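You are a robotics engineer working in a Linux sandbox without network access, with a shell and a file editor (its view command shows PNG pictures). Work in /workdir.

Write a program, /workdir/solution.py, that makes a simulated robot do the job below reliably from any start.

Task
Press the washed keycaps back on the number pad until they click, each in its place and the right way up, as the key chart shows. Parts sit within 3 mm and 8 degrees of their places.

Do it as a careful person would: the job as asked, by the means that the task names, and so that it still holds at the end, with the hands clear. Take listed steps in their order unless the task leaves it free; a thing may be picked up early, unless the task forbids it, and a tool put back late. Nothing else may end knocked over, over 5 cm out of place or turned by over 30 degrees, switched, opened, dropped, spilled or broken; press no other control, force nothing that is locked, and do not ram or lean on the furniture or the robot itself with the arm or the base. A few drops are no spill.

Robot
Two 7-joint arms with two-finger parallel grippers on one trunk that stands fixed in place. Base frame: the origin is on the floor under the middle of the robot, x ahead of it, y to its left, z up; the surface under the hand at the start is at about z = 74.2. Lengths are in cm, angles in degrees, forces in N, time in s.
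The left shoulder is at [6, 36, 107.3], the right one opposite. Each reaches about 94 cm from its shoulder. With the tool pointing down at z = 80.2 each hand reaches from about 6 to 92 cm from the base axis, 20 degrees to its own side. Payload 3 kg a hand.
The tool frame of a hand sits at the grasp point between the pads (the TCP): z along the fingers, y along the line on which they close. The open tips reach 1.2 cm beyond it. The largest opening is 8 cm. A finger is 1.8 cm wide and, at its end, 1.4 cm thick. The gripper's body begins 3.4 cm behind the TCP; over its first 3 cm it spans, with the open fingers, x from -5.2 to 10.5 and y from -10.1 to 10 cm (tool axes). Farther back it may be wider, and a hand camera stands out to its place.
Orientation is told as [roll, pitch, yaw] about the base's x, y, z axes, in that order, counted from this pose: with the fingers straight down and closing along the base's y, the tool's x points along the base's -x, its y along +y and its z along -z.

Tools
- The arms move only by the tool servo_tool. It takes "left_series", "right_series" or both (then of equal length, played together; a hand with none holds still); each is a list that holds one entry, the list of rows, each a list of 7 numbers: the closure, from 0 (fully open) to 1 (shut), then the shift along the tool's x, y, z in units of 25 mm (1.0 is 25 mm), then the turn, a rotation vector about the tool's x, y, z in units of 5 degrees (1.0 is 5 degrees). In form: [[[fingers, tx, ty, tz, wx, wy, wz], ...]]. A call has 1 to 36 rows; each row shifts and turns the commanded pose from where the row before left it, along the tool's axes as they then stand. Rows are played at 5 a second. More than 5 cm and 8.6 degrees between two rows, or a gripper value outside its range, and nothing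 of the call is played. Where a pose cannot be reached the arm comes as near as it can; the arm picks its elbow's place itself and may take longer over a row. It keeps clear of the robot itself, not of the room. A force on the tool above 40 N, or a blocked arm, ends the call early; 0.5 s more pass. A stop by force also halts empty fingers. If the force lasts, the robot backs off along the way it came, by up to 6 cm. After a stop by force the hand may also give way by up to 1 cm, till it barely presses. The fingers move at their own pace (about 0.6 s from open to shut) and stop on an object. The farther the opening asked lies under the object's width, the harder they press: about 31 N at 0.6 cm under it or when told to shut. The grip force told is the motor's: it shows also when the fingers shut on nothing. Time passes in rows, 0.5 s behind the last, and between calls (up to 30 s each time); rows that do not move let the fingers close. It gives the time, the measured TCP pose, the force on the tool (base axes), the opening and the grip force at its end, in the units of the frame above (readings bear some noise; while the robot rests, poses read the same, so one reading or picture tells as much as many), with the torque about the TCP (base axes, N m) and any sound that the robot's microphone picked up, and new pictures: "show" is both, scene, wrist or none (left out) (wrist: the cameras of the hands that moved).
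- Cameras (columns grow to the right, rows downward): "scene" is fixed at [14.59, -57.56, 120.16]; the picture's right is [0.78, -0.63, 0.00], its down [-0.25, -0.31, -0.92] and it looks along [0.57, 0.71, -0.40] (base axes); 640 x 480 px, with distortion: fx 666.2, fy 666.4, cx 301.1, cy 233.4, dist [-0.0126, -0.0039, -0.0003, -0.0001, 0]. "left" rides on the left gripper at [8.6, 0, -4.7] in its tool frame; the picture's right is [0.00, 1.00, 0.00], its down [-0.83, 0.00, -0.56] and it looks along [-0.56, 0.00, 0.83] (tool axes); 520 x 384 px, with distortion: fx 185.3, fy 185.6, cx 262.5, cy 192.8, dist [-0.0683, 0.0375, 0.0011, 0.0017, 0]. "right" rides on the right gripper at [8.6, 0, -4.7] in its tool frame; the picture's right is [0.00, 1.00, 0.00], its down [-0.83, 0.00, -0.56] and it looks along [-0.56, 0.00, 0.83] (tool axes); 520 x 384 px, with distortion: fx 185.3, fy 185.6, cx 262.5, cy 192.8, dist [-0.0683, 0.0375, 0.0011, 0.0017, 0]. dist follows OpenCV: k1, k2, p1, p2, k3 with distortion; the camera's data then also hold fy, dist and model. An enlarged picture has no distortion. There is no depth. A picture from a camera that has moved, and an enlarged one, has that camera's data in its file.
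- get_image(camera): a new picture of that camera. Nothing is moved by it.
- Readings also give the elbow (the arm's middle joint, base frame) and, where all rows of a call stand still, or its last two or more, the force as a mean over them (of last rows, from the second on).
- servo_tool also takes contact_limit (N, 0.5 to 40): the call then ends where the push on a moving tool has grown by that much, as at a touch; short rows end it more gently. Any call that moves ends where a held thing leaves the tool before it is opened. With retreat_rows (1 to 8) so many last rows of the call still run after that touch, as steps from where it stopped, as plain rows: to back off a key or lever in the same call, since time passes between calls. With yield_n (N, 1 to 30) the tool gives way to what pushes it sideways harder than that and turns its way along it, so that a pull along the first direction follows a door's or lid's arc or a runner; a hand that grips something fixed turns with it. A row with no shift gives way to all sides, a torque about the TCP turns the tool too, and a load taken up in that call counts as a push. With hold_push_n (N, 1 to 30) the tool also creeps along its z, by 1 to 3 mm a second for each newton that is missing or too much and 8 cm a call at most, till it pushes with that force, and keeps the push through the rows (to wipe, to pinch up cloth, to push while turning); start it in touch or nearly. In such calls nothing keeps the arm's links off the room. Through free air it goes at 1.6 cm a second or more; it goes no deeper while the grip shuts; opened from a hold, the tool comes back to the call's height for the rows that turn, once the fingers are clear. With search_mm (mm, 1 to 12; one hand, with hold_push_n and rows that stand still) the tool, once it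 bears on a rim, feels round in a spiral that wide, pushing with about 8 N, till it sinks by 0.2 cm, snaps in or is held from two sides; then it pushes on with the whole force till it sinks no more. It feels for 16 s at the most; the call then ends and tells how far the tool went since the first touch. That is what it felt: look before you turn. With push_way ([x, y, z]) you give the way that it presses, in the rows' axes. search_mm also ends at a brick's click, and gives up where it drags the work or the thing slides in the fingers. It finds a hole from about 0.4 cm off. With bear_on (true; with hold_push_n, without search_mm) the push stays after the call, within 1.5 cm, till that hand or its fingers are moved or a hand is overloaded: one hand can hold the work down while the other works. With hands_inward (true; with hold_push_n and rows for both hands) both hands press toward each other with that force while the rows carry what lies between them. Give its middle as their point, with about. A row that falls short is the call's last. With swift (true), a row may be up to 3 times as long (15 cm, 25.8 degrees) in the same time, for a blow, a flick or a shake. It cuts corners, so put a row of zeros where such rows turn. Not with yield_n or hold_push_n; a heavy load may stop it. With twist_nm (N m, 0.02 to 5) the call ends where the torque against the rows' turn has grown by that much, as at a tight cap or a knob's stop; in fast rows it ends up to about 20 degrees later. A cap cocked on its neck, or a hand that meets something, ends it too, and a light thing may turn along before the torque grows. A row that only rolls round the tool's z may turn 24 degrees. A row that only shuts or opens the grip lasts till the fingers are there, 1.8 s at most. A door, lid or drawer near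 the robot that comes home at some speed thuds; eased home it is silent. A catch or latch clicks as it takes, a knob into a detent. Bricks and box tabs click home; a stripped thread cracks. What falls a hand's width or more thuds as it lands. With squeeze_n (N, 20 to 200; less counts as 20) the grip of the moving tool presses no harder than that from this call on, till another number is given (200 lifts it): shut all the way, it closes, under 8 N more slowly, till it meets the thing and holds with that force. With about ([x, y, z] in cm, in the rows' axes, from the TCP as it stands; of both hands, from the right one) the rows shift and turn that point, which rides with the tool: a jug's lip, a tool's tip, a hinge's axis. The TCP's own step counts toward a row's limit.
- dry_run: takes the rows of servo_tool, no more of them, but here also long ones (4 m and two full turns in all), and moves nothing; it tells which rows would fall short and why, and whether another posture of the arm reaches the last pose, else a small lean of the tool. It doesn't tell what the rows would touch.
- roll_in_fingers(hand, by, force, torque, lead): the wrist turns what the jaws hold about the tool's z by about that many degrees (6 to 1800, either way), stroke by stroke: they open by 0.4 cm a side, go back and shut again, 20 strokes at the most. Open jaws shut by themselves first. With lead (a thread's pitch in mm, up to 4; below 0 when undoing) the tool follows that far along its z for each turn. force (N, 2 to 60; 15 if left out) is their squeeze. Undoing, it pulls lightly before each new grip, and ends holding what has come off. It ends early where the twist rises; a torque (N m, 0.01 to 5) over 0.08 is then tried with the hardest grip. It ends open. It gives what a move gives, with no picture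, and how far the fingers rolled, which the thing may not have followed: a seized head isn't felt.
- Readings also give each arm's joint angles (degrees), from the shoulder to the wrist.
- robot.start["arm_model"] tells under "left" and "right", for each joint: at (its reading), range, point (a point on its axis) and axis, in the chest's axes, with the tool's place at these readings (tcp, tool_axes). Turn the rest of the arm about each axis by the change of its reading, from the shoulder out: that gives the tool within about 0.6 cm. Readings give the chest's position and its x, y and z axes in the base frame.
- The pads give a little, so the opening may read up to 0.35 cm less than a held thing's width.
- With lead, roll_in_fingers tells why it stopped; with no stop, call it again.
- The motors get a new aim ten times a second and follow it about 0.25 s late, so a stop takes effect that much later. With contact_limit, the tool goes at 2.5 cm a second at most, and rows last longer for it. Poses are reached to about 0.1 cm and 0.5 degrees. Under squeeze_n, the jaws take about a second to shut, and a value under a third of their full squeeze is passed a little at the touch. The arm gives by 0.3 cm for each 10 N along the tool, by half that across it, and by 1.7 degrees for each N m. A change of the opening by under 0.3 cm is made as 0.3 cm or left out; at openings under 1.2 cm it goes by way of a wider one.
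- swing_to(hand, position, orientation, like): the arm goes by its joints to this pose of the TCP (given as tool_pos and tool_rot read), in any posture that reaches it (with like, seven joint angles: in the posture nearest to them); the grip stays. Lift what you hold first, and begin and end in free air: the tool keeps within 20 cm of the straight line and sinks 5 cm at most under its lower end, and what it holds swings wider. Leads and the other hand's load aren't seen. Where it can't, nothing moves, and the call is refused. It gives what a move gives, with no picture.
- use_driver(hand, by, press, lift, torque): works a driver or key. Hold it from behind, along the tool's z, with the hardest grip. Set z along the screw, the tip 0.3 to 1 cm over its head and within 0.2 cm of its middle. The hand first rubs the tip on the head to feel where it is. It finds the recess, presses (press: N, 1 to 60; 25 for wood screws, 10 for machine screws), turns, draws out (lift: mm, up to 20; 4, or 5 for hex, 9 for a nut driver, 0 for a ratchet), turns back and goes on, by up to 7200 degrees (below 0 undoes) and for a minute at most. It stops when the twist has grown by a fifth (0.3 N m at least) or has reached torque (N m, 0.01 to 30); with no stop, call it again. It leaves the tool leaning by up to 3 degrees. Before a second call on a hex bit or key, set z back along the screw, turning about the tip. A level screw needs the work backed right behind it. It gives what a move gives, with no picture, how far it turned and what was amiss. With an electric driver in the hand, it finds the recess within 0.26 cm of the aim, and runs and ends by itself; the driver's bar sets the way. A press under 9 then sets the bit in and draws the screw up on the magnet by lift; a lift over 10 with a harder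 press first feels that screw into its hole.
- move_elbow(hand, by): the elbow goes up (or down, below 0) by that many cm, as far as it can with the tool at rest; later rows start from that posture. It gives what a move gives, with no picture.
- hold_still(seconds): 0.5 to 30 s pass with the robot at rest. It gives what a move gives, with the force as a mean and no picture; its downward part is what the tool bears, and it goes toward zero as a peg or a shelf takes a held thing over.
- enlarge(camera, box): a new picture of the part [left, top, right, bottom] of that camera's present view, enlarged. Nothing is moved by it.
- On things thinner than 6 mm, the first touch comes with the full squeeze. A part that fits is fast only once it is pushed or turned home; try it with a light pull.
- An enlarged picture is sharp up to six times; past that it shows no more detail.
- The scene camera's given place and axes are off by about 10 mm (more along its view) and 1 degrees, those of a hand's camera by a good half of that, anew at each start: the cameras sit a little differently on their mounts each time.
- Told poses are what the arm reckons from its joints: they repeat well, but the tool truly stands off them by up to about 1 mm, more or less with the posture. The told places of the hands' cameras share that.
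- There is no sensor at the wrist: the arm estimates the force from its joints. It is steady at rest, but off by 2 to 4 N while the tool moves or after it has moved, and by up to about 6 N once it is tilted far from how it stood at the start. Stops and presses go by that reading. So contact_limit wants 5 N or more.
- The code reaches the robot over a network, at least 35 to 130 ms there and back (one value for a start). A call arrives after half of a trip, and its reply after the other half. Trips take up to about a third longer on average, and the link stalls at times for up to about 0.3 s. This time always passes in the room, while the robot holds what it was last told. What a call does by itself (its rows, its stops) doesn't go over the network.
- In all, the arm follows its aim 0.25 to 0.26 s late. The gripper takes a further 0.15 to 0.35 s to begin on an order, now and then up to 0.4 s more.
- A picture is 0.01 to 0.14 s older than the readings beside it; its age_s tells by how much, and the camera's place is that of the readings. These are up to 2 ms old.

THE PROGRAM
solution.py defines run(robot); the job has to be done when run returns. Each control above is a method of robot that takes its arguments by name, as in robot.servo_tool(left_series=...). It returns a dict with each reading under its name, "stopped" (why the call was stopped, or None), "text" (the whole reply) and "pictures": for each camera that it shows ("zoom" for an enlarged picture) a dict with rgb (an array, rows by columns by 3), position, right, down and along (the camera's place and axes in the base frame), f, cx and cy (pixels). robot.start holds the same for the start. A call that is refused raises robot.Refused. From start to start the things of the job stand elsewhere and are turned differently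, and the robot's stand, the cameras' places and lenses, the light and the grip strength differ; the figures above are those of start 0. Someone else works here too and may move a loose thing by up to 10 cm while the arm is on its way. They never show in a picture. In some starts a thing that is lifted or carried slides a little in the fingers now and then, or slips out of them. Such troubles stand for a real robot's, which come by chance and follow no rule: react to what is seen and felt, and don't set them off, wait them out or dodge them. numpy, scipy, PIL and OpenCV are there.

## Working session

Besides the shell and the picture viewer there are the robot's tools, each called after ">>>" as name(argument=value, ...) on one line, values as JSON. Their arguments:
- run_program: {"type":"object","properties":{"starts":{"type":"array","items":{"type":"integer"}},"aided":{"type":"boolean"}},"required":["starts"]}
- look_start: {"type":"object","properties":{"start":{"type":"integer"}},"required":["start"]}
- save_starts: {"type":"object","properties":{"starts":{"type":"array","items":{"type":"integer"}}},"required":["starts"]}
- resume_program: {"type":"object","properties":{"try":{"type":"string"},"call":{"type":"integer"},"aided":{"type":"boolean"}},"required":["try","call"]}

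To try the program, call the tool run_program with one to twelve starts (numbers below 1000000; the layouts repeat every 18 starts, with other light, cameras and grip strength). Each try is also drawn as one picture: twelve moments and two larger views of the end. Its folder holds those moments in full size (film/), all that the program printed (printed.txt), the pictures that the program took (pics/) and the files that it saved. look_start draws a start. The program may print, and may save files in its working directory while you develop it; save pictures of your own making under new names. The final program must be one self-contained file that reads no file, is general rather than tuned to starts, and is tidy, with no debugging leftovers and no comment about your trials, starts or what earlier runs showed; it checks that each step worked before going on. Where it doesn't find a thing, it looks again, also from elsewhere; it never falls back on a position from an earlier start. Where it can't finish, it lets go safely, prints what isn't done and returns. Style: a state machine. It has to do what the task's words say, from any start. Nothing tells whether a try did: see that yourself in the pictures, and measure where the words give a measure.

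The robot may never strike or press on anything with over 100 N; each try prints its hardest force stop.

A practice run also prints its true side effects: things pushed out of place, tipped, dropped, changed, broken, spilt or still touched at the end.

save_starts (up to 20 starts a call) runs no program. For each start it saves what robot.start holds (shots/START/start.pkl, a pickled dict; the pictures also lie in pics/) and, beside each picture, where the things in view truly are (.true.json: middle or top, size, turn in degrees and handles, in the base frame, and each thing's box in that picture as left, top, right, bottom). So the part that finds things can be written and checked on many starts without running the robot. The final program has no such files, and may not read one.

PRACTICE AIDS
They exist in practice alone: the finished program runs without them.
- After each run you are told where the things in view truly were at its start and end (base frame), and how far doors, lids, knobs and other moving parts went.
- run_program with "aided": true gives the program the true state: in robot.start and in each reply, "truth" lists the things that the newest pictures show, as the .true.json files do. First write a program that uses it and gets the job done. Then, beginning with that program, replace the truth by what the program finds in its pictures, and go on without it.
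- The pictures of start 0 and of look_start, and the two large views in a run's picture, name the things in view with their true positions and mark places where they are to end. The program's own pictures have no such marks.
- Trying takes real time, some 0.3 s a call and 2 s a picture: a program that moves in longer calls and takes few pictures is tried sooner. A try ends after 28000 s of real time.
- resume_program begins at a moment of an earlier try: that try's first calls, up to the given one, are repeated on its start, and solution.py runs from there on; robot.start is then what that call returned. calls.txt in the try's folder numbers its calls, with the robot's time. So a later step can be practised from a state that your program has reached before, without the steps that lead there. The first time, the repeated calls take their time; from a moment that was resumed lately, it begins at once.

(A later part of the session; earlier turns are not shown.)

```bash
cd /workdir && cat src/f_arm.py; cut -c1-200 src/a_legends.py | head -14; tail -22 src/a_legends.py | cut -c1-160
```

```text
# ---------------------------------------------------------------- the arms

def shell(box, spacing):
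    """Points on the faces of a box."""
    axes = [np.linspace(low, high, int(np.ceil((high - low) / spacing)) + 1) for low, high in box]
    points = np.array(list(itertools.product(*axes)))
    return points[np.isclose(points[..., None], np.array(box)).any(axis=(1, 2))]


HAND_BODY = np.vstack([shell(box, 1.4) for box in HAND_BOXES])
FINGER_END = shell(((-FINGER_HALF, FINGER_HALF), (0, FINGER_THICK), (-1.0, TIP)), 0.35)


def finger_ends(opening):
    """Points on the ends of both fingers, in the tool's axes."""
    return np.vstack([(FINGER_END + [0, opening / 2, 0]) * [1, side, 1] for side in (-1, 1)])


def finger_shape(side, opening):
    """A whole finger's corners in the tool's axes; side is 1 or -1."""
    sections = ((TIP, FINGER_HALF, 0.0, FINGER_THICK), (-1.0, 1.0, 0.0, 1.6), (-3.4, 1.2, 1.0, 3.2))
    return np.array([[edge * half, side * (opening / 2 + y), z]
                     for z, half, inner, outer in sections for edge in (-1, 1) for y in (inner, outer)])


class Arm:
    """One arm with its hand and camera."""

    def __init__(self, robot, side):
        self.robot, self.side = robot, side
        self.outward = 1 if side == "left" else -1
        self.readings = robot.start
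        model = robot.start["arm_model"][side]
        self.shoulder = np.add(robot.start["chest position"], model["point"][0])
        self.wrist_range = np.sort(np.multiply(model["range"][6], self.outward))
        self.lens = robot.start["pictures"][side]
        self.camera = inverse(self.tool) @ camera_frame(self.lens)
        self.mount = np.eye(4)
        self.pad = None  # the pad as this arm has it
        self.closure = 0.0
        self.aim = tool_pose(self.tool, 0.0)  # the commanded pose, which the rows continue
        self.doubt = 1.0  # the variance of that, over the variance of a pose at rest

    @property
    def tool(self):
        return tool_frame(np.r_[self.readings[self.side + "_tool_pos"], self.readings[self.side + "_tool_rot"]])

    @property
    def pose(self):
        return tool_pose(self.tool, self.aim[5])

    @property
    def eye(self):
        return (self.tool @ self.camera @ self.mount)[:3, 3]

    @property
    def opening(self):
        return self.readings[self.side + "_opening"]

    @property
    def force(self):
        return np.array(self.readings[self.side + "_ft_force"])

    @property
    def twisted(self):
        """Whether the upper arm has rolled so far that the shoulder may run out of range, or the wrist has flipped."""
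        joints = self.readings[self.side + "_joint angles"]
        return abs(joints[2]) > 60 or joints[5] < 0 or abs(joints[4]) > 60 + 2 * abs(self.aim[4])

    def untwist(self, pose):
        """Swing through free air into the plain posture, elbow up, for a pose."""
        bearing = heading(pose[:3] - self.shoulder)
        like = [-self.outward * bearing, 20, 0, 110, 0, 55, self.outward * (pose[5] - bearing)]
        try:
            self.readings = self.robot.swing_to(hand=self.side, position=pose[:3].tolist(),
                                                orientation=pose[3:].tolist(), like=like)
            self.aim = pose
        except self.robot.Refused as refusal:
            print(f"The {self.side} arm keeps its posture: {refusal}")
        self.aim, self.doubt = self.pose, 100.0
        note('  untwist', self.side, self.readings[self.side + "_joint angles"])  #DBG

    def spare_reach(self, pose):
        """The cm left before the arm is stretched; below zero also where the wrist can't turn so far, or would flip."""
        tool = tool_frame(pose)
        axis = tool[:3, 2]
        inward = self.shoulder - (tool[:3, 3] - WRIST_TO_TCP * axis)
        across = inward - (inward @ axis) * axis
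        to_wrist = WRIST_OFFSET * across / np.linalg.norm(across) - inward
        stretch = np.linalg.norm(to_wrist)
        nominal = pose[5] - heading(pose[:3] - self.shoulder)
        turn = nominal + wrap(np.degrees(np.arctan2(across @ tool[:3, 1], across @ tool[:3, 0])) - nominal)
        low, high = self.wrist_range
        outward, aside = (axis @ direction(heading(to_wrist) + angle) for angle in (0, 90))
        at_wrist = np.arccos(min((FOREARM ** 2 + stretch ** 2 - UPPER_ARM ** 2) / (2 * FOREARM * stretch), 1))
        forearm_dip = np.degrees(at_wrist - np.arcsin(to_wrist[2] / stretch)) + FOREARM_KINK
        bend = np.degrees(np.arctan2(-axis[2], outward) + 0.6 * np.arcsin(abs(aside))) - forearm_dip
        angles = (turn - low - 4, high - 4 - turn, MOST_INWARD_LEAN + np.degrees(np.arcsin(outward)), bend - LEAST_WRIST_BEND)
        return min(UPPER_ARM + FOREARM - stretch, min(angles) / 3)

    def pose_for(self, tool):
        """The pose of a tool frame, with the yaw inside the wrist's range if it can be."""
        return tool_pose(tool, self.wrist_range.mean() + heading(tool[:3, 3] - self.shoulder))

    def track(self, poses, step=4.0):
        track = [self.aim]
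        for pose in poses:
            track += steps_between(track[-1], pose, step, min(8.0, 4.0 * step))
        return track

    def rows(self, track):
        frames = [tool_frame(pose) for pose in track]
        return [[self.closure, *(difference(*pair) / ROW_UNITS).tolist()] for pair in zip(frames, frames[1:])]

    def can_follow(self, poses):
        """Whether the arm would keep to this way from its present posture."""
        track = self.track(poses)
        picks = np.linspace(0, len(track) - 1, min(len(track), MOST_ROWS + 1)).round().astype(int)
        reply = self.robot.dry_run(**{self.side + "_series": [self.rows([track[pick] for pick in picks])]})
        if "would fall short" in reply["text"]: note('  short', self.side, self.readings[self.side + "_joint angles"], np.array(poses)[-1], reply["text"][28:])  #DBG
        return "would fall short" not in reply["text"]

    def move(self, *poses, opening=None, step=4.0, rest=0, loaded=False, **options):
        """Go through these poses, then stand for some rows; returns why it stopped, or None."""
        if opening is not None:
            self.closure = float(np.clip(1 - opening / FULL_OPENING, 0, 1))
        track = self.track(poses, step)
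        track += track[-1:] * rest
        rows = self.rows(track)
        self.doubt += (apart(track[0], track[-1]) / 20) ** 2
        for first in range(0, len(rows), MOST_ROWS):
            self.readings = self.robot.servo_tool(**{self.side + "_series": [rows[first:first + MOST_ROWS]]},
                                                  **options)
            self.aim = track[min(first + MOST_ROWS, len(rows))]
            if self.readings["stopped"]:
                self.aim, self.doubt = self.pose, 100.0
                return self.readings["stopped"]
        lag = self.pose - self.aim
        if rest >= 2 and not loaded:
            if np.abs(lag[:3]).max() > 0.2 or np.abs(lag[3:]).max() > 1:
                self.doubt = 100.0
            gain = self.doubt / (self.doubt + 1)
            self.aim, self.doubt = self.aim + gain * lag, gain + 0.1
        return None

    def ease_down(self, pose, **options):
        """Come down onto a pose ever more slowly, which is how the motors meet it most closely."""
        return self.move(*(raised(pose, by) for by in (1.2, 0.85, 0.55, 0.3, 0.12, 0)), step=1.2, rest=4, **options)

    def feel_down(self, pose):
        """The same from any height, and only until the hand touches something."""
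        return (self.aim[2] > pose[2] + 2 and self.move(raised(pose, 1.8), step=1.5, contact_limit=TOUCH)
                or self.ease_down(pose, contact_limit=TOUCH))

    def lift(self, by):
        self.move(raised(self.aim, by), step=1.2, rest=2)

    def holds(self):
        """Whether the shut fingers have something between them."""
        if self.readings["stopped"]:
            self.move(rest=4)
        return self.opening > LEAST_HOLD

    def press(self, pose):
        """From just above, push down past a pose step by step until something snaps; tells whether it did.

        The arm gives sideways under the load; each step makes up for that, so that the push is straight.
        """
        self.move(raised(pose, 0.3), step=0.5, rest=3)
        at_rest, aside, snapped = self.force, np.zeros(6), False
        for depth in np.arange(0.7, 3.1, 0.35):
            stopped = self.move(raised(pose, -depth) + aside, step=0.4, rest=2, loaded=True)
            force = self.force - at_rest
            snapped = "snap" in self.readings["text"]
            note('    push', round(depth, 2), force, aside[:2], self.pose - pose, heard(self.readings), stopped)  #DBG
            if snapped or stopped or force[2] > MOST_PRESS:
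                break
            aside[:2] += SIDE_GIVE * force[:2]
        self.move(raised(pose, 0.3), raised(pose, 2), step=1, rest=2)
        return snapped

    def look(self, points=None):
        """An enlarged picture of these points (of all in view, if none), with the fingers ruled out."""
        size = np.array(self.lens["rgb"].shape[1::-1])
        low, high = np.zeros(2), size - 1
        if points is not None:
            pixels = View(self.lens, self.tool @ self.camera, self.mount).project(points)
            middle = (pixels.min(axis=0) + pixels.max(axis=0)) / 2
            half = (size - 1) / 2 * np.clip((np.ptp(pixels, axis=0) / size).max(), 1 / MOST_ZOOM, 1)
            middle = np.clip(middle, half, size - 1 - half)
            low, high = middle - half, middle + half
        box = [int(round(edge)) for edge in (*low, *high)]
        picture = self.robot.enlarge(camera=self.side, box=box)["pictures"]["zoom"]
        keep(self, picture)  #DBG
        view = View(picture, self.tool @ self.camera, self.mount)
        for side in (-1, 1):
            view.hide(apply(self.tool, finger_shape(side, self.opening)))
        return view


def steps_between(first, second, step, turn):
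    change = np.asarray(second, float) - first
    count = int(np.ceil(max(np.linalg.norm(change[:3]) / step, np.abs(change[3:]).sum() / turn, 1)))
    return [first + change * (k + 1) / count for k in range(count)]


def raised(pose, by):
    return pose + np.array([0, 0, by, 0, 0, 0])


# ---------------------------------------------------------------- the room

def box_gaps(points, place, box):
    box = np.array(box)
    return (np.abs(apply(inverse(place), points) - box.mean(axis=1)) - np.ptp(box, axis=1) / 2).max(axis=1)


def cap_box(key):
    return *np.outer(CAP_HALF[key], [-1, 1]), (0, CAP_HEIGHT)


def box_around(point, half):
    return point + corners([(-half, half), (-half, half), (0, CAP_HEIGHT)])


class Room:
    """What is known to stand on the table, and the ways between it."""

    def __init__(self):
        self.table = TABLE
        self.pad = None
        self.stand = None
        self.seated = {FITTED}
        self.loose = {}  # the frame of each loose cap that has been read
        self.spots = []  # the places of things that haven't

    def found(self, key, cap):
        self.loose[key] = cap
        self.spots = [spot for spot in self.spots if apart(spot, middle_of(cap)) > 2]

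    def known_caps(self):
        return {key: self.pad @ frame(SLOT[key] + [0, 0, SEAT]) for key in self.seated} | self.loose

    def things(self, but=None, stems=True):
        """The pad's case and bare stems, the caps but one, and the unread things: (frame, box)."""
        things = [(self.pad, (*PAD_BOX[:2], (PAD_BOX[2][0], 0)))]
        things += [(self.pad @ frame(SLOT[key]), STEM_BOX) for key in KEYS if stems and key not in self.seated]
        things += [(place, cap_box(key)) for key, place in self.known_caps().items() if key != but]
        return things + [(frame(spot), SPOT_BOX) for spot in self.spots]

    def gap(self, points, but=None):
        """The least gap between these points and the stand or the things on the table but one."""
        if self.stand is None:
            return np.inf
        gaps = [self.off_stand(points).min()]
        points = points[points[:, 2] < self.table + 7]
        if len(points):
            middle = points.mean(axis=0)
            span = np.linalg.norm(points - middle, axis=1).max()
            gaps += [box_gaps(points, place, box).min() for place, box in self.things(but)
                     if apart(place[:, 3], middle) < span + np.ptp(box) + 3]
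        return min(gaps)

    def relief(self, margin, but=None, stems=True):
        """A function that gives the height of what is under points, or within a margin of that."""
        to_pad = inverse(level(self.pad[:3, 3] * [1, 1, 0], heading(self.pad[:, 0])))
        solids = np.array([apply(to_pad @ place, corners(box)) for place, box in self.things(but, stems)])
        low, high = solids.min(axis=1), solids.max(axis=1)

        def heights(points):
            at = apply(to_pad, points)[:, None, :2]
            over = ((at > low[:, :2] - margin) & (at < high[:, :2] + margin)).all(axis=2)
            return np.where(over, high[:, 2], self.table).max(axis=1)
        return heights

    def has_room(self, cap, leeway):
        """Whether a cap can lie so, rather than inside the table or another thing."""
        middle = middle_of(cap)
        gaps = [box_gaps(middle[None], place, box)[0] for place, box in self.things() if box is not SPOT_BOX]
        return min(*gaps, middle[2] - self.table) > 0.35 - leeway

    def astray(self, key):
        """Whether a loose cap lies otherwise than upright on the table."""
        return tilt_of(self.loose[key]) > 8 or self.loose[key][2, 3] > self.table + 0.6

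    def clearance(self, pose):
        """The least gap between the hand's body and the things around."""
        points = apply(tool_frame(pose), HAND_BODY)
        return min(points[:, 2].min() - self.table, self.gap(np.vstack([points, pose[:3] + [0, 0, 4]])))

    def off_stand(self, points):
        ahead, left, up = apply(inverse(self.stand), points).T
        lean = np.radians(BOARD_LEAN)
        depth, half, height = np.max(STAND, axis=0)
        return np.max([up * np.sin(lean) - ahead * np.cos(lean), np.abs(left) - half,
                       ahead - depth, up - height], axis=0)

    def allows(self, arm, *poses, leeway=0.0):
        return (all(arm.spare_reach(pose) > SPARE_REACH - leeway for pose in poses)
                and all(self.clearance(pose) > SPARE_GAP - leeway for pose in poses))

    def viewpoint(self, arm, target, distance, angle, pitch=0, yaw=0):
        """A pose with the target this far from the camera and this many degrees off the tool's z, or None.

        The hand leans toward its shoulder and keeps farther off where it must.
        """
        for lean, farther in ((0, 0), (15, 0), (30, 3), (45, 8)):
            sight = (distance + farther) * np.array([-np.sin(np.radians(angle)), 0, np.cos(np.radians(angle))])
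            axes = euler(0, -lean, heading(target - arm.shoulder)) @ euler(0, pitch, yaw) @ FINGERS_DOWN
            pose = arm.pose_for(frame(target - axes @ (arm.camera[:3, 3] + sight), axes))
            if self.allows(arm, pose) and pose[2] > self.table + CRUISE_HEIGHT - 0.8 and pitch - lean > -60:
                return pose
        return None

    def routes(self, arm, goal, height=CRUISE_HEIGHT):
        """Ways that pass over the caps and the pad and keep off the stand, the shortest first."""
        start = arm.aim
        ends = [raised(pose, max(self.table + height - pose[2], 0)) for pose in (start, goal)]
        reach = min(SPARE_REACH, arm.spare_reach(ends[0])) - 0.3
        gap = min(SPARE_GAP, self.clearance(ends[0])) - 0.1
        for pull, lift, lean in DETOURS:
            inner = [raised(pose, lift) * [1, 1, 1, lean, lean, 1]
                     - np.r_[pull * direction(heading(pose[:3] - arm.shoulder)), 0, 0, 0] for pose in ends]
            way = [ends[0], *(inner if pull else []), ends[1]]
            track = [pose for pair in zip(way, way[1:]) for pose in steps_between(*pair, 2.0, 8.0)]
            if all(arm.spare_reach(pose) > reach and self.clearance(pose) > gap for pose in track):
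                way = [start, *way, goal]
                yield [pose for before, pose in zip(way, way[1:]) if not np.allclose(before, pose)] or [goal]

# The legends in the order of CHART: a bitmap of 220 by 136 dots for each, 100 dots to the cm.
LEGEND_BITS = """
eNrt3bGS3DaaAGBg4Vtc4DIudHAl7CNcqEA1eJV7BIcOppqcmmBCvcHOowjaCRT6DdaYUqBQUDk4uAwBB5BNEv8PqtktT0uaMf6yy/KnniYJgB
z8JAgQ0qJFixYPFoFQCyASBoDGHoNm6Ec0/oTZBLsC/5H/JLTsB3DMSi30TtnOFGB2nYv5Z+lHP0IXP0aXwYcJIoK38c0I3R6u4rUfQM3A9nA9
Agl0BFnBHQLxdgv4b1vA/sAQE8gCKAayBkaV0CXoIAgXS1BWRAQ8vi9BJvhlBuKJsCy+NLsJ9s2oxWeEMKvA7dcDaXJtFhA94TE1TalHYDH9dT
TCqD3wGImKNkE/QmpRvYout+Y9WKW7ay9M2INM3xbTeXLvJ0gNOdAg3k6gdP60F+/cBL24Tz8u3tsFPmSIpgAPgX8CLAaHv8OhrXzwCO4D2NNQ
HNwEMYMbjtbkox3LI0Y/l8dQYhk+xr577/ZlmoBPRSj3kEtd5kLO9ZMh14vI9ZKriuULnrLpv4RrbtqJ1aJFixYtWjy54BH3Gs8BMpwBlP8S0L
kzQLQPD7QG8/DAon544LF/eBA1PEBDPkfLVl+kZXfnaNnRPZKG/LhTe30IeCovBBFCTqLxJww6e1Chc4vqmhuBgXlxV9yM4yblpW9sCSlzvavA
cQiv3ZJlpj/t1mDZ+wG03wbZg63o3TYoAo5Fqwou4OFruQMFlCCAMk3gQakLLQBoDKmiioLm+QaJ5iUYwtFd1BYtWrRo0eIJBcUdePYAQM8ALx
I8B33vBKC3rV7HGwDd7/EWQowRpAHxKIingYr5bj8on4gORuEuvcTdcYk/oSJKLbqIMhq0G6kE30dUT+/gfvB4B7NEEa9hn1XGK7hnMlK4ZylZ
g58QgcDvYJ50sG/tiYK7/jO5gPCc/NjOzRYtlpjPOqmHp/d0BmVoPBUsOxkcj8yIKwDcprzx0+AFgssaXkG4kBWoDVAY5MUmBATCHwWyAO5qYE
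4h8F0BzKr0ywACxUDiLws8o+YZ6W40/G3wfTsdWrRo0aJFi8cXasgafYNvAVxrjy1afHZwXdxAGmC5/9MNN5gKGB+KLkDHh6IAHADmOQLHEFhq
Jbnkb/0M6dwmgb8P84+MMN8iyy8PAMj3GzO4PMR3BDeAnZ9g5iG+CYYhvvuDMxBktBBYdAMsD04VBu4RUAzkEzBtJRUEApu+oy/BMa+uimPJ44
Cfrnp+WXUD4atcbG2mEkdQiuNxZzPg7mjVYT1iXdEe7FePIMC3znJ/X0Jw9YRCogKP0si/baSR+lTYngl4DQTqv/d4mdVrWFEqvoQVpeItfiPz
FawohRMJhatB4Wr4BGgA7xEEUg2KVhDQLFYKT+SzAnrtddttQAkegwnemYDDOYgqMDWAox0broWJu4TTFiFgw+kBIBJQLxTXXHXO1dCtrfYb8L
nv8dXB4euHPXjJISsrBld3HZ5M9z2/xfhzWfcZXHlrRw5JJNXLTYYBmAbX9AJ0gp+I/4nvC0n2SlBvP3rhZpCplcYg/QKpDcVYgnjnolp+ZCfF
nQvyxsybleLKeXmz7NgAYgGHwUoJ4A2Ga4t+5Ap/R5+28hrDXQaz7Gk6lhK6PcDDd2JKLAWRgvzufhYUTNqWm2nRVCnFN0zvTn4XnVUvSu9aN6
VFixYtWvyVo3qSVD2NkhiqfiGeqWRtPiWP0jUECkOHgOIuLsPAj4DfMNxjuMKAHoJxj0qMW/wJg6HH8FUe1zVosAErF4P43Y/wjAKpp/hGgK+D
f8QXZlGlrP184XMY/OmAvsPjraS//14Y0pWgpF2mmxsgOobAcwSB/x6Lraj7IGy37IdVOgijDkIfhIawkzWAPf1MUBtQ7NgExbH4DBYB/xgXCB
kiAlaCV2RH420//251P5DnZPf31lVp0aJFixZPM3i9+KIjOOXDaeTGGjLdQ60hQ3Dfsj8AYnNRmdVpeSVeVkRuzMJ78rS8uVcpTpyYlTzMapxd
DT2+jdDj2wg4PYm4xWy/bVzdvHB4q9Vk0AZvVeOkqMfNEG+1euBf3TJxZ9jq1rF2+EkJ3irBW12pg+1XwD2ulJNnuVI1oDl1u0cD1a4/majvJ9
RnsMFQnW3oRPAc3Ux0NJDOvKBWiGGWFepJurraC+bk7a0bIaVQXmUYdokOC3x6xZ2UE+SVShHoTnKvpAkzqAGGaXgz5CeWL/0FAPHyBYYLDM8u
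Zb+HLsMtAv7vAnYZglwgDCDcBNSnHSuBJ9gxP0MqwnRwAGw6/AR2BsNSpu75An0qQuomGKqyM9QxI/oXrSvSokWLFi1ajIHXTlN1z6Z6xFmv8K
BxbvolloypXoW8jXCFGEcjXjIm4gVhOgwKQg+hw6t3qBpw1vjD6qjdk0HhvFLV9xWqzBN3ZDfySrny/NphMBg0gmreqyp/i2TzS6vNVjtW7XqV
RdflsZW8y807Ais3EU5bVOa/EeQ5ewDk49gGAZOzvgaw611928XggdMO5s0yL6oB7+WsvlzcHwC+etcpHLoYVJeLelEqsfZewcYtAfY4p0bqck
mIgM7psiaHoijvNOzBw7sh5b0bz80zIvtA+L6qHLPdP2Xf8VszQ4w5x5u+17EPGWQJLsPLeZUZ/tZ2Ge7dtNm3VmV4PcPdCHqGawzMQPAIPGF2
yEYncJ+AXQE071gowcdUQCWkg0vp5gIkgy2he5UuyaLfw/8Q8uNFSulZMQv3/16gy61Fw3GpDxu3Gsb6Bo3ftE5KixYtWrRo0aLFIw66svzl0C
l8juHyEHgMbuwcT5D/l1kahhUO7AjixvOoO0c/7EH+GlI2m7rY+acHyKuG3u8XTt3DTZ7ZagSf11qI1/HaqWEymjxCUdjuKj9/GeY3ZcMjGzWC
L0GYEuRVfoZz5ybQGVJ2sA55swDcAWAQDNkAXoEVbL8fPkPIx7KHvFxDnzahJogD3E2bneAeQZcL2Y21P3yH0sqB9/9EWyayRYsWLVq0aNHimw
6Gl5VQ9QCwamGWIwb5Gvidp476PXIYMFyJJM8qCsATNC7YwUeLfBjk25eHgkb9imHU70kg8ajfh4BxKLE9CH0NvMGJsFXICM5S2Z/R6MTwEFQf
aNorjd8RdL4EesQjzu1nnv7gqb49C291Qamm5a0Wh6peca+fd9NHuqQMQ8dBuD0PMF0uTMKtkpYUNZUgv0zqC+jyy6QBfCI/aYcgLID7KIwqQS
d4VkIfhSEAunI6uhGKBjJAOYfZHjwECnes70gFxYxzI1AMRG3A8h7sHqTBn4ixArzroExJV5Y6TYX1gnSmdV1atGjRokWLFi2e/J2aHnXZ8Zjf
Jw0tvt0Qc8tkv4zJ95LhjKlLCUM7BqAxGAwWglUOguGexL4E5lk0JdCUq1oAQURXAgniLQKpPYIeQZ6ECEFAEP8s0KD+ReCxpKQSHi0Cng8Elh
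g8llSmGIz4DYKGBZTyVFiEqW5pWcjjDZ++nRAtWnyN+H9AIhjA
"""
```

```bash
cd /workdir && cat dbg.py x4.py res.py ed.py; cat lg.sh sm.sh rs.sh; cat sr1.py lk2.py
```

```text
import pickle, sys, re, time
np.set_printoptions(suppress=True,linewidth=200,precision=2,sign=' ')
DBG=dict(truth={},calls=0,job=None,clock=0)
class Tap:
    def __init__(s,robot): s.r=robot; s.start=robot.start; s.Refused=robot.Refused; s.upd(robot.start)
    def upd(s,r):
        for t in r.get('truth') or []: DBG['truth'][t['name'].split()[0]]=t
        DBG['clock']=r.get('clock',DBG['clock'])
    def __getattr__(s,name):
        def call(**k):
            DBG['calls']+=1; r=getattr(s.r,name)(**k); s.upd(r)
            if name!='enlarge' and (h:=heard(r)) and sys._getframe(2).f_code.co_name!='press': note('  heard',h)
            return r
        return call
def heard(r): return re.findall(r'heard[^\n]*',r['text'])
LOG=open('log.txt','w',buffering=1)
def note(*a): print(f"{DBG['calls']:3d}",*a,file=LOG)
def truth_error(key,cap):
    t=DBG['truth'].get(key)
    if t is None or cap is None: return ''
    return 'err',apply(cap,[0,0,.6])-t['centre'],round(wrap(heading(cap[:,0])+90-t['yaw']),1),round(tilt_of(cap)),t['tilt']
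def keep(arm,picture):
    f=sys._getframe(2); names=[]; job=None
    while f is not None:
        if type(f.f_locals.get('self')).__name__ in('Job','Exp'): job=f.f_locals['self']; names.append(f.f_code.co_name)
        f=f.f_back
    d={k:v for k,v in picture.items() if k!='rgb'}
    d.update(hand=arm.side,tool=arm.tool,camera=arm.camera,mount=arm.mount,opening=arm.opening,pad=arm.pad,names=names,truth=dict(DBG['truth']),
             held=job.held,key=job.plan and job.plan.key,seated=set(job.room.seated),loose=dict(job.room.loose),stand=job.room.stand,table=job.room.table)
    with open('looks.pkl','ab') as o: pickle.dump((DBG['calls'],d),o)
def snapshot(job,state):
    note('>',state.__name__,job.plan and job.plan.key,f"t={DBG['clock']:.0f}")
    arms=[{k:v for k,v in a.__dict__.items() if k not in('robot','readings','lens')} for a in job.arms]
    for a,b in zip(arms,job.arms): a['lens']={k:v for k,v in b.lens.items() if k!='rgb'}
    d={k:v for k,v in job.__dict__.items() if k not in('robot','arms','arm','room','plan','view')}
    d['tries']={tuple(getattr(x,'__name__',x) for x in k):v for k,v in job.tries.items()}
    plan=job.plan and tuple(job.arms.index(x) if isinstance(x,Arm) else x for x in job.plan)
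    with open('states.pkl','ab') as o: pickle.dump((DBG['calls'],state.__name__,pickle.dumps((d,arms,job.arms.index(job.arm),job.room.__dict__,plan,DBG['truth']))),o)
def restore(robot,blob,calls,first,cls=None):
    d,arms,i,room,plan,truth=pickle.loads(base64.b64decode(blob)); DBG.update(truth=truth,calls=calls,first=first); robot=Tap(robot)
    A=[]
    for a in arms:
        b=Arm.__new__(Arm); b.__dict__.update(a,robot=robot,readings=robot.start); b.lens['rgb']=np.zeros((384,520,3),np.uint8); A.append(b)
    if 'left_tool_pos' not in robot.start:
        r=robot.hold_still(seconds=.5)
        for b in A: b.readings=r
    real=globals()['Arm']; globals()['Arm']=lambda r,side: A[side=='right']
    job=(cls or Job)(robot); globals()['Arm']=real
    job.__dict__.update(d); job.arm=A[i]; job.room.__dict__.update(room)
    job.tries=Counter({tuple(globals()[x] if str(x).endswith('_plan') else x for x in (k if isinstance(k,tuple) else (k,))):v for k,v in d['tries'].items()})
    if job.lost_at is None and job.room.pad is not None: job.lost_at=job.room.pad[:3,3]
    if plan: job.plan=Plan(plan[0],A[plan[1]],*plan[2:])
    return job
# drop each cap once on the way, on the pad or beside it, then let the program recover
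class Exp(Job):
    def carry(self):
        key,arm=self.plan[:2]; room=self.room; D=DBG.setdefault('dropped',[])
        if key in D or len(D)>=len(DROPS): return Job.carry(self)
        rng=np.random.default_rng(SEED+len(D)); at,pitch=DROPS[len(D)]; D.append(key)
        at=apply(arm.pad,[*at,0])
        for _ in range(50):
            pose=arm.pose_for(tool_frame(np.r_[at[:2],room.table+5.5+abs(pitch)/60,0,pitch,rng.uniform(-180,180)]))
            if room.allows(arm,pose) and self.go(arm,pose): break
        arm.move(opening=arm.opening+1,rest=4); arm.move(raised(arm.aim,1),opening=0,rest=4)
        note('!! dropped',key,at)
        return self.dropped
    def choose(self):
        if len(DBG.get('dropped',[]))>=len(DROPS) and all(k in self.room.seated for k in DBG['dropped']): return self.finish
        return Job.choose(self)
# usage: res.py RUN CALL [state] [experiment.py] -> solution.py that resumes there
import sys,glob,pickle,base64,os
run=glob.glob(f'runs/{sys.argv[1]}*')[0]; call=int(sys.argv[2]); want=sys.argv[3] if len(sys.argv)>3 else '-'; S=[]
with open(run+'/states.pkl','rb') as f:
    while True:
        try: S.append(pickle.load(f))
        except EOFError: break
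S=[s for s in S if s[0]==call]; n,name,blob=next((s for s in S if s[1]==want),S[0]); name=name if want=='-' else want
extra=open(sys.argv[4]).read() if len(sys.argv)>4 else ''
open('/tmp/res_tail.py','w').write(extra+f"\ndef run(robot):\n    restore(robot,{base64.b64encode(blob)!r},{n},{name!r},globals().get('Exp')).run()\n")
os.system('sh mk.sh /tmp/res_tail.py'); print(run,n,name)
def sub(f,a,b,n=1):
    f=f if '/' in f else __import__('glob').glob(f'/workdir/src/{f}*.py')[0]
    s=open(f).read(); assert s.count(a)>=1,(f,a); open(f,'w').write(s.replace(a,b) if n==0 else s.replace(a,b,n))
def cut(f,a,b,new):
    f=f if '/' in f else __import__('glob').glob(f'/workdir/src/{f}*.py')[0]
    s=open(f).read(); i=s.index(a); j=s.index(b,i) if b else len(s); open(f,'w').write(s[:i]+new+s[j:])
awk -v a=$2 -v b=$3 '$1>=a && $1<=b' runs/$1*/log.txt | sed 's/array//g; s/np.float64//g; s/  */ /g' | cut -c1-190
# short summary of a run: the states and what went wrong
for d in runs/$1*; do echo "#### $d $(tail -1 $d/log.txt | cut -c1-60) tries=$(grep -c '==' $d/log.txt) aligns=$(grep -c MISS $d/log.txt)"; grep -E "LIE|heard|  go |no way|DROP|> survey|missing \['|read None|hold 0\.[0-8]|hold -|!!|> (search|seek|nudge|shove)|found|review" $d/log.txt | grep -v "push" | sed 's/array//g; s/np.float64//g; s/  */ /g' | cut -c1-130 | awk '!/LIE (0.9[5-9]|1.0) \[ ?-?0\.0?[0-9]? +-?0\.0?[0-9]? / && !/> survey None/' | head -${2:-12}; done
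# recovery summary
grep -E "!!|==|located|found|scrutiny|DROPPED|  down stop|  grip|  set |no way|short|  go |heard|> (seek|search|survey|regain|recover|finish)|regained" runs/$1*/log.txt | grep -v push | awk -v a=${2:-0} -v b=${3:-99999} '$1>=a && $1<=b' | sed "s/array//g; s/np.float64//g; s/  */ /g; s/'err', //g; s/[(),]//g; s/; the commanded.*//" | awk '/make_plan.*None/{skip=1; next} /^ ?[0-9]+ grip/ && skip {skip=0; next} {print}' | cut -c1-165
from lk import *
L=looks(sys.argv[1]); lo,hi=map(int,sys.argv[2].split('-')); g=[n for n in sorted(L) if lo<=n<=hi]
d=L[g[-1]]; key=sys.argv[3]; c=np.array(eval(sys.argv[4])); V=[view(L[n]) for n in g]
room=Room(); room.__dict__.update(pad=d['pad'],stand=d['stand'],seated=d['seated'],loose=d['loose'],table=d['table'])
[hide_known(v,room.known_caps()) for v in V]
h=d['table']+float(sys.argv[5]); t=time.time()
for face in (LEGENDS[key],UNDERSIDES[key]):
    lk_=face_looks(face)
    for n,v in zip(g,V):
        for i,gu in enumerate(face_guesses(v,face,lk_,h,12)):
            if apart(middle_of(gu),c)<1.5:
                cap,m=fit_face(v,face,gu); b,s=fit_stray(V,Stray(key,cap,face.side,v.pose[:3,3]))
                print(face.side,n,'rank',i//2,'tilt',round(tilt_of(gu)),round(tilt_of(cap)),'match',round(m,2),'back',round(b,2),middle_of(s.cap)-c,round(tilt_of(s.cap)))
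print(time.time()-t)
# usage: lk2.py RUN:n,n,... RUN:n ... -> v/a.png
from lk import *
ims=[];lab=[]
for a in sys.argv[1:]:
    run,ns=a.split(':'); L=looks(run)
    if '-' in ns: lo,hi=map(int,ns.split('-')); ns=[n for n in sorted(L) if lo<=n<=hi]
    else: ns=[min(L,key=lambda m:abs(m-int(n))) for n in ns.split(',')]
    for n in ns:
        d=L[n]; v=view(d); im=pic(v)
        if d['held'] is not None: outline(im,v,d['key'],d['tool']@d['held'])
        ims.append(im); lab.append(f"{n} {d['names'][-2] if len(d['names'])>1 else ''} {d['key']}")
mont(ims,3,'v/a.png',lab)
```

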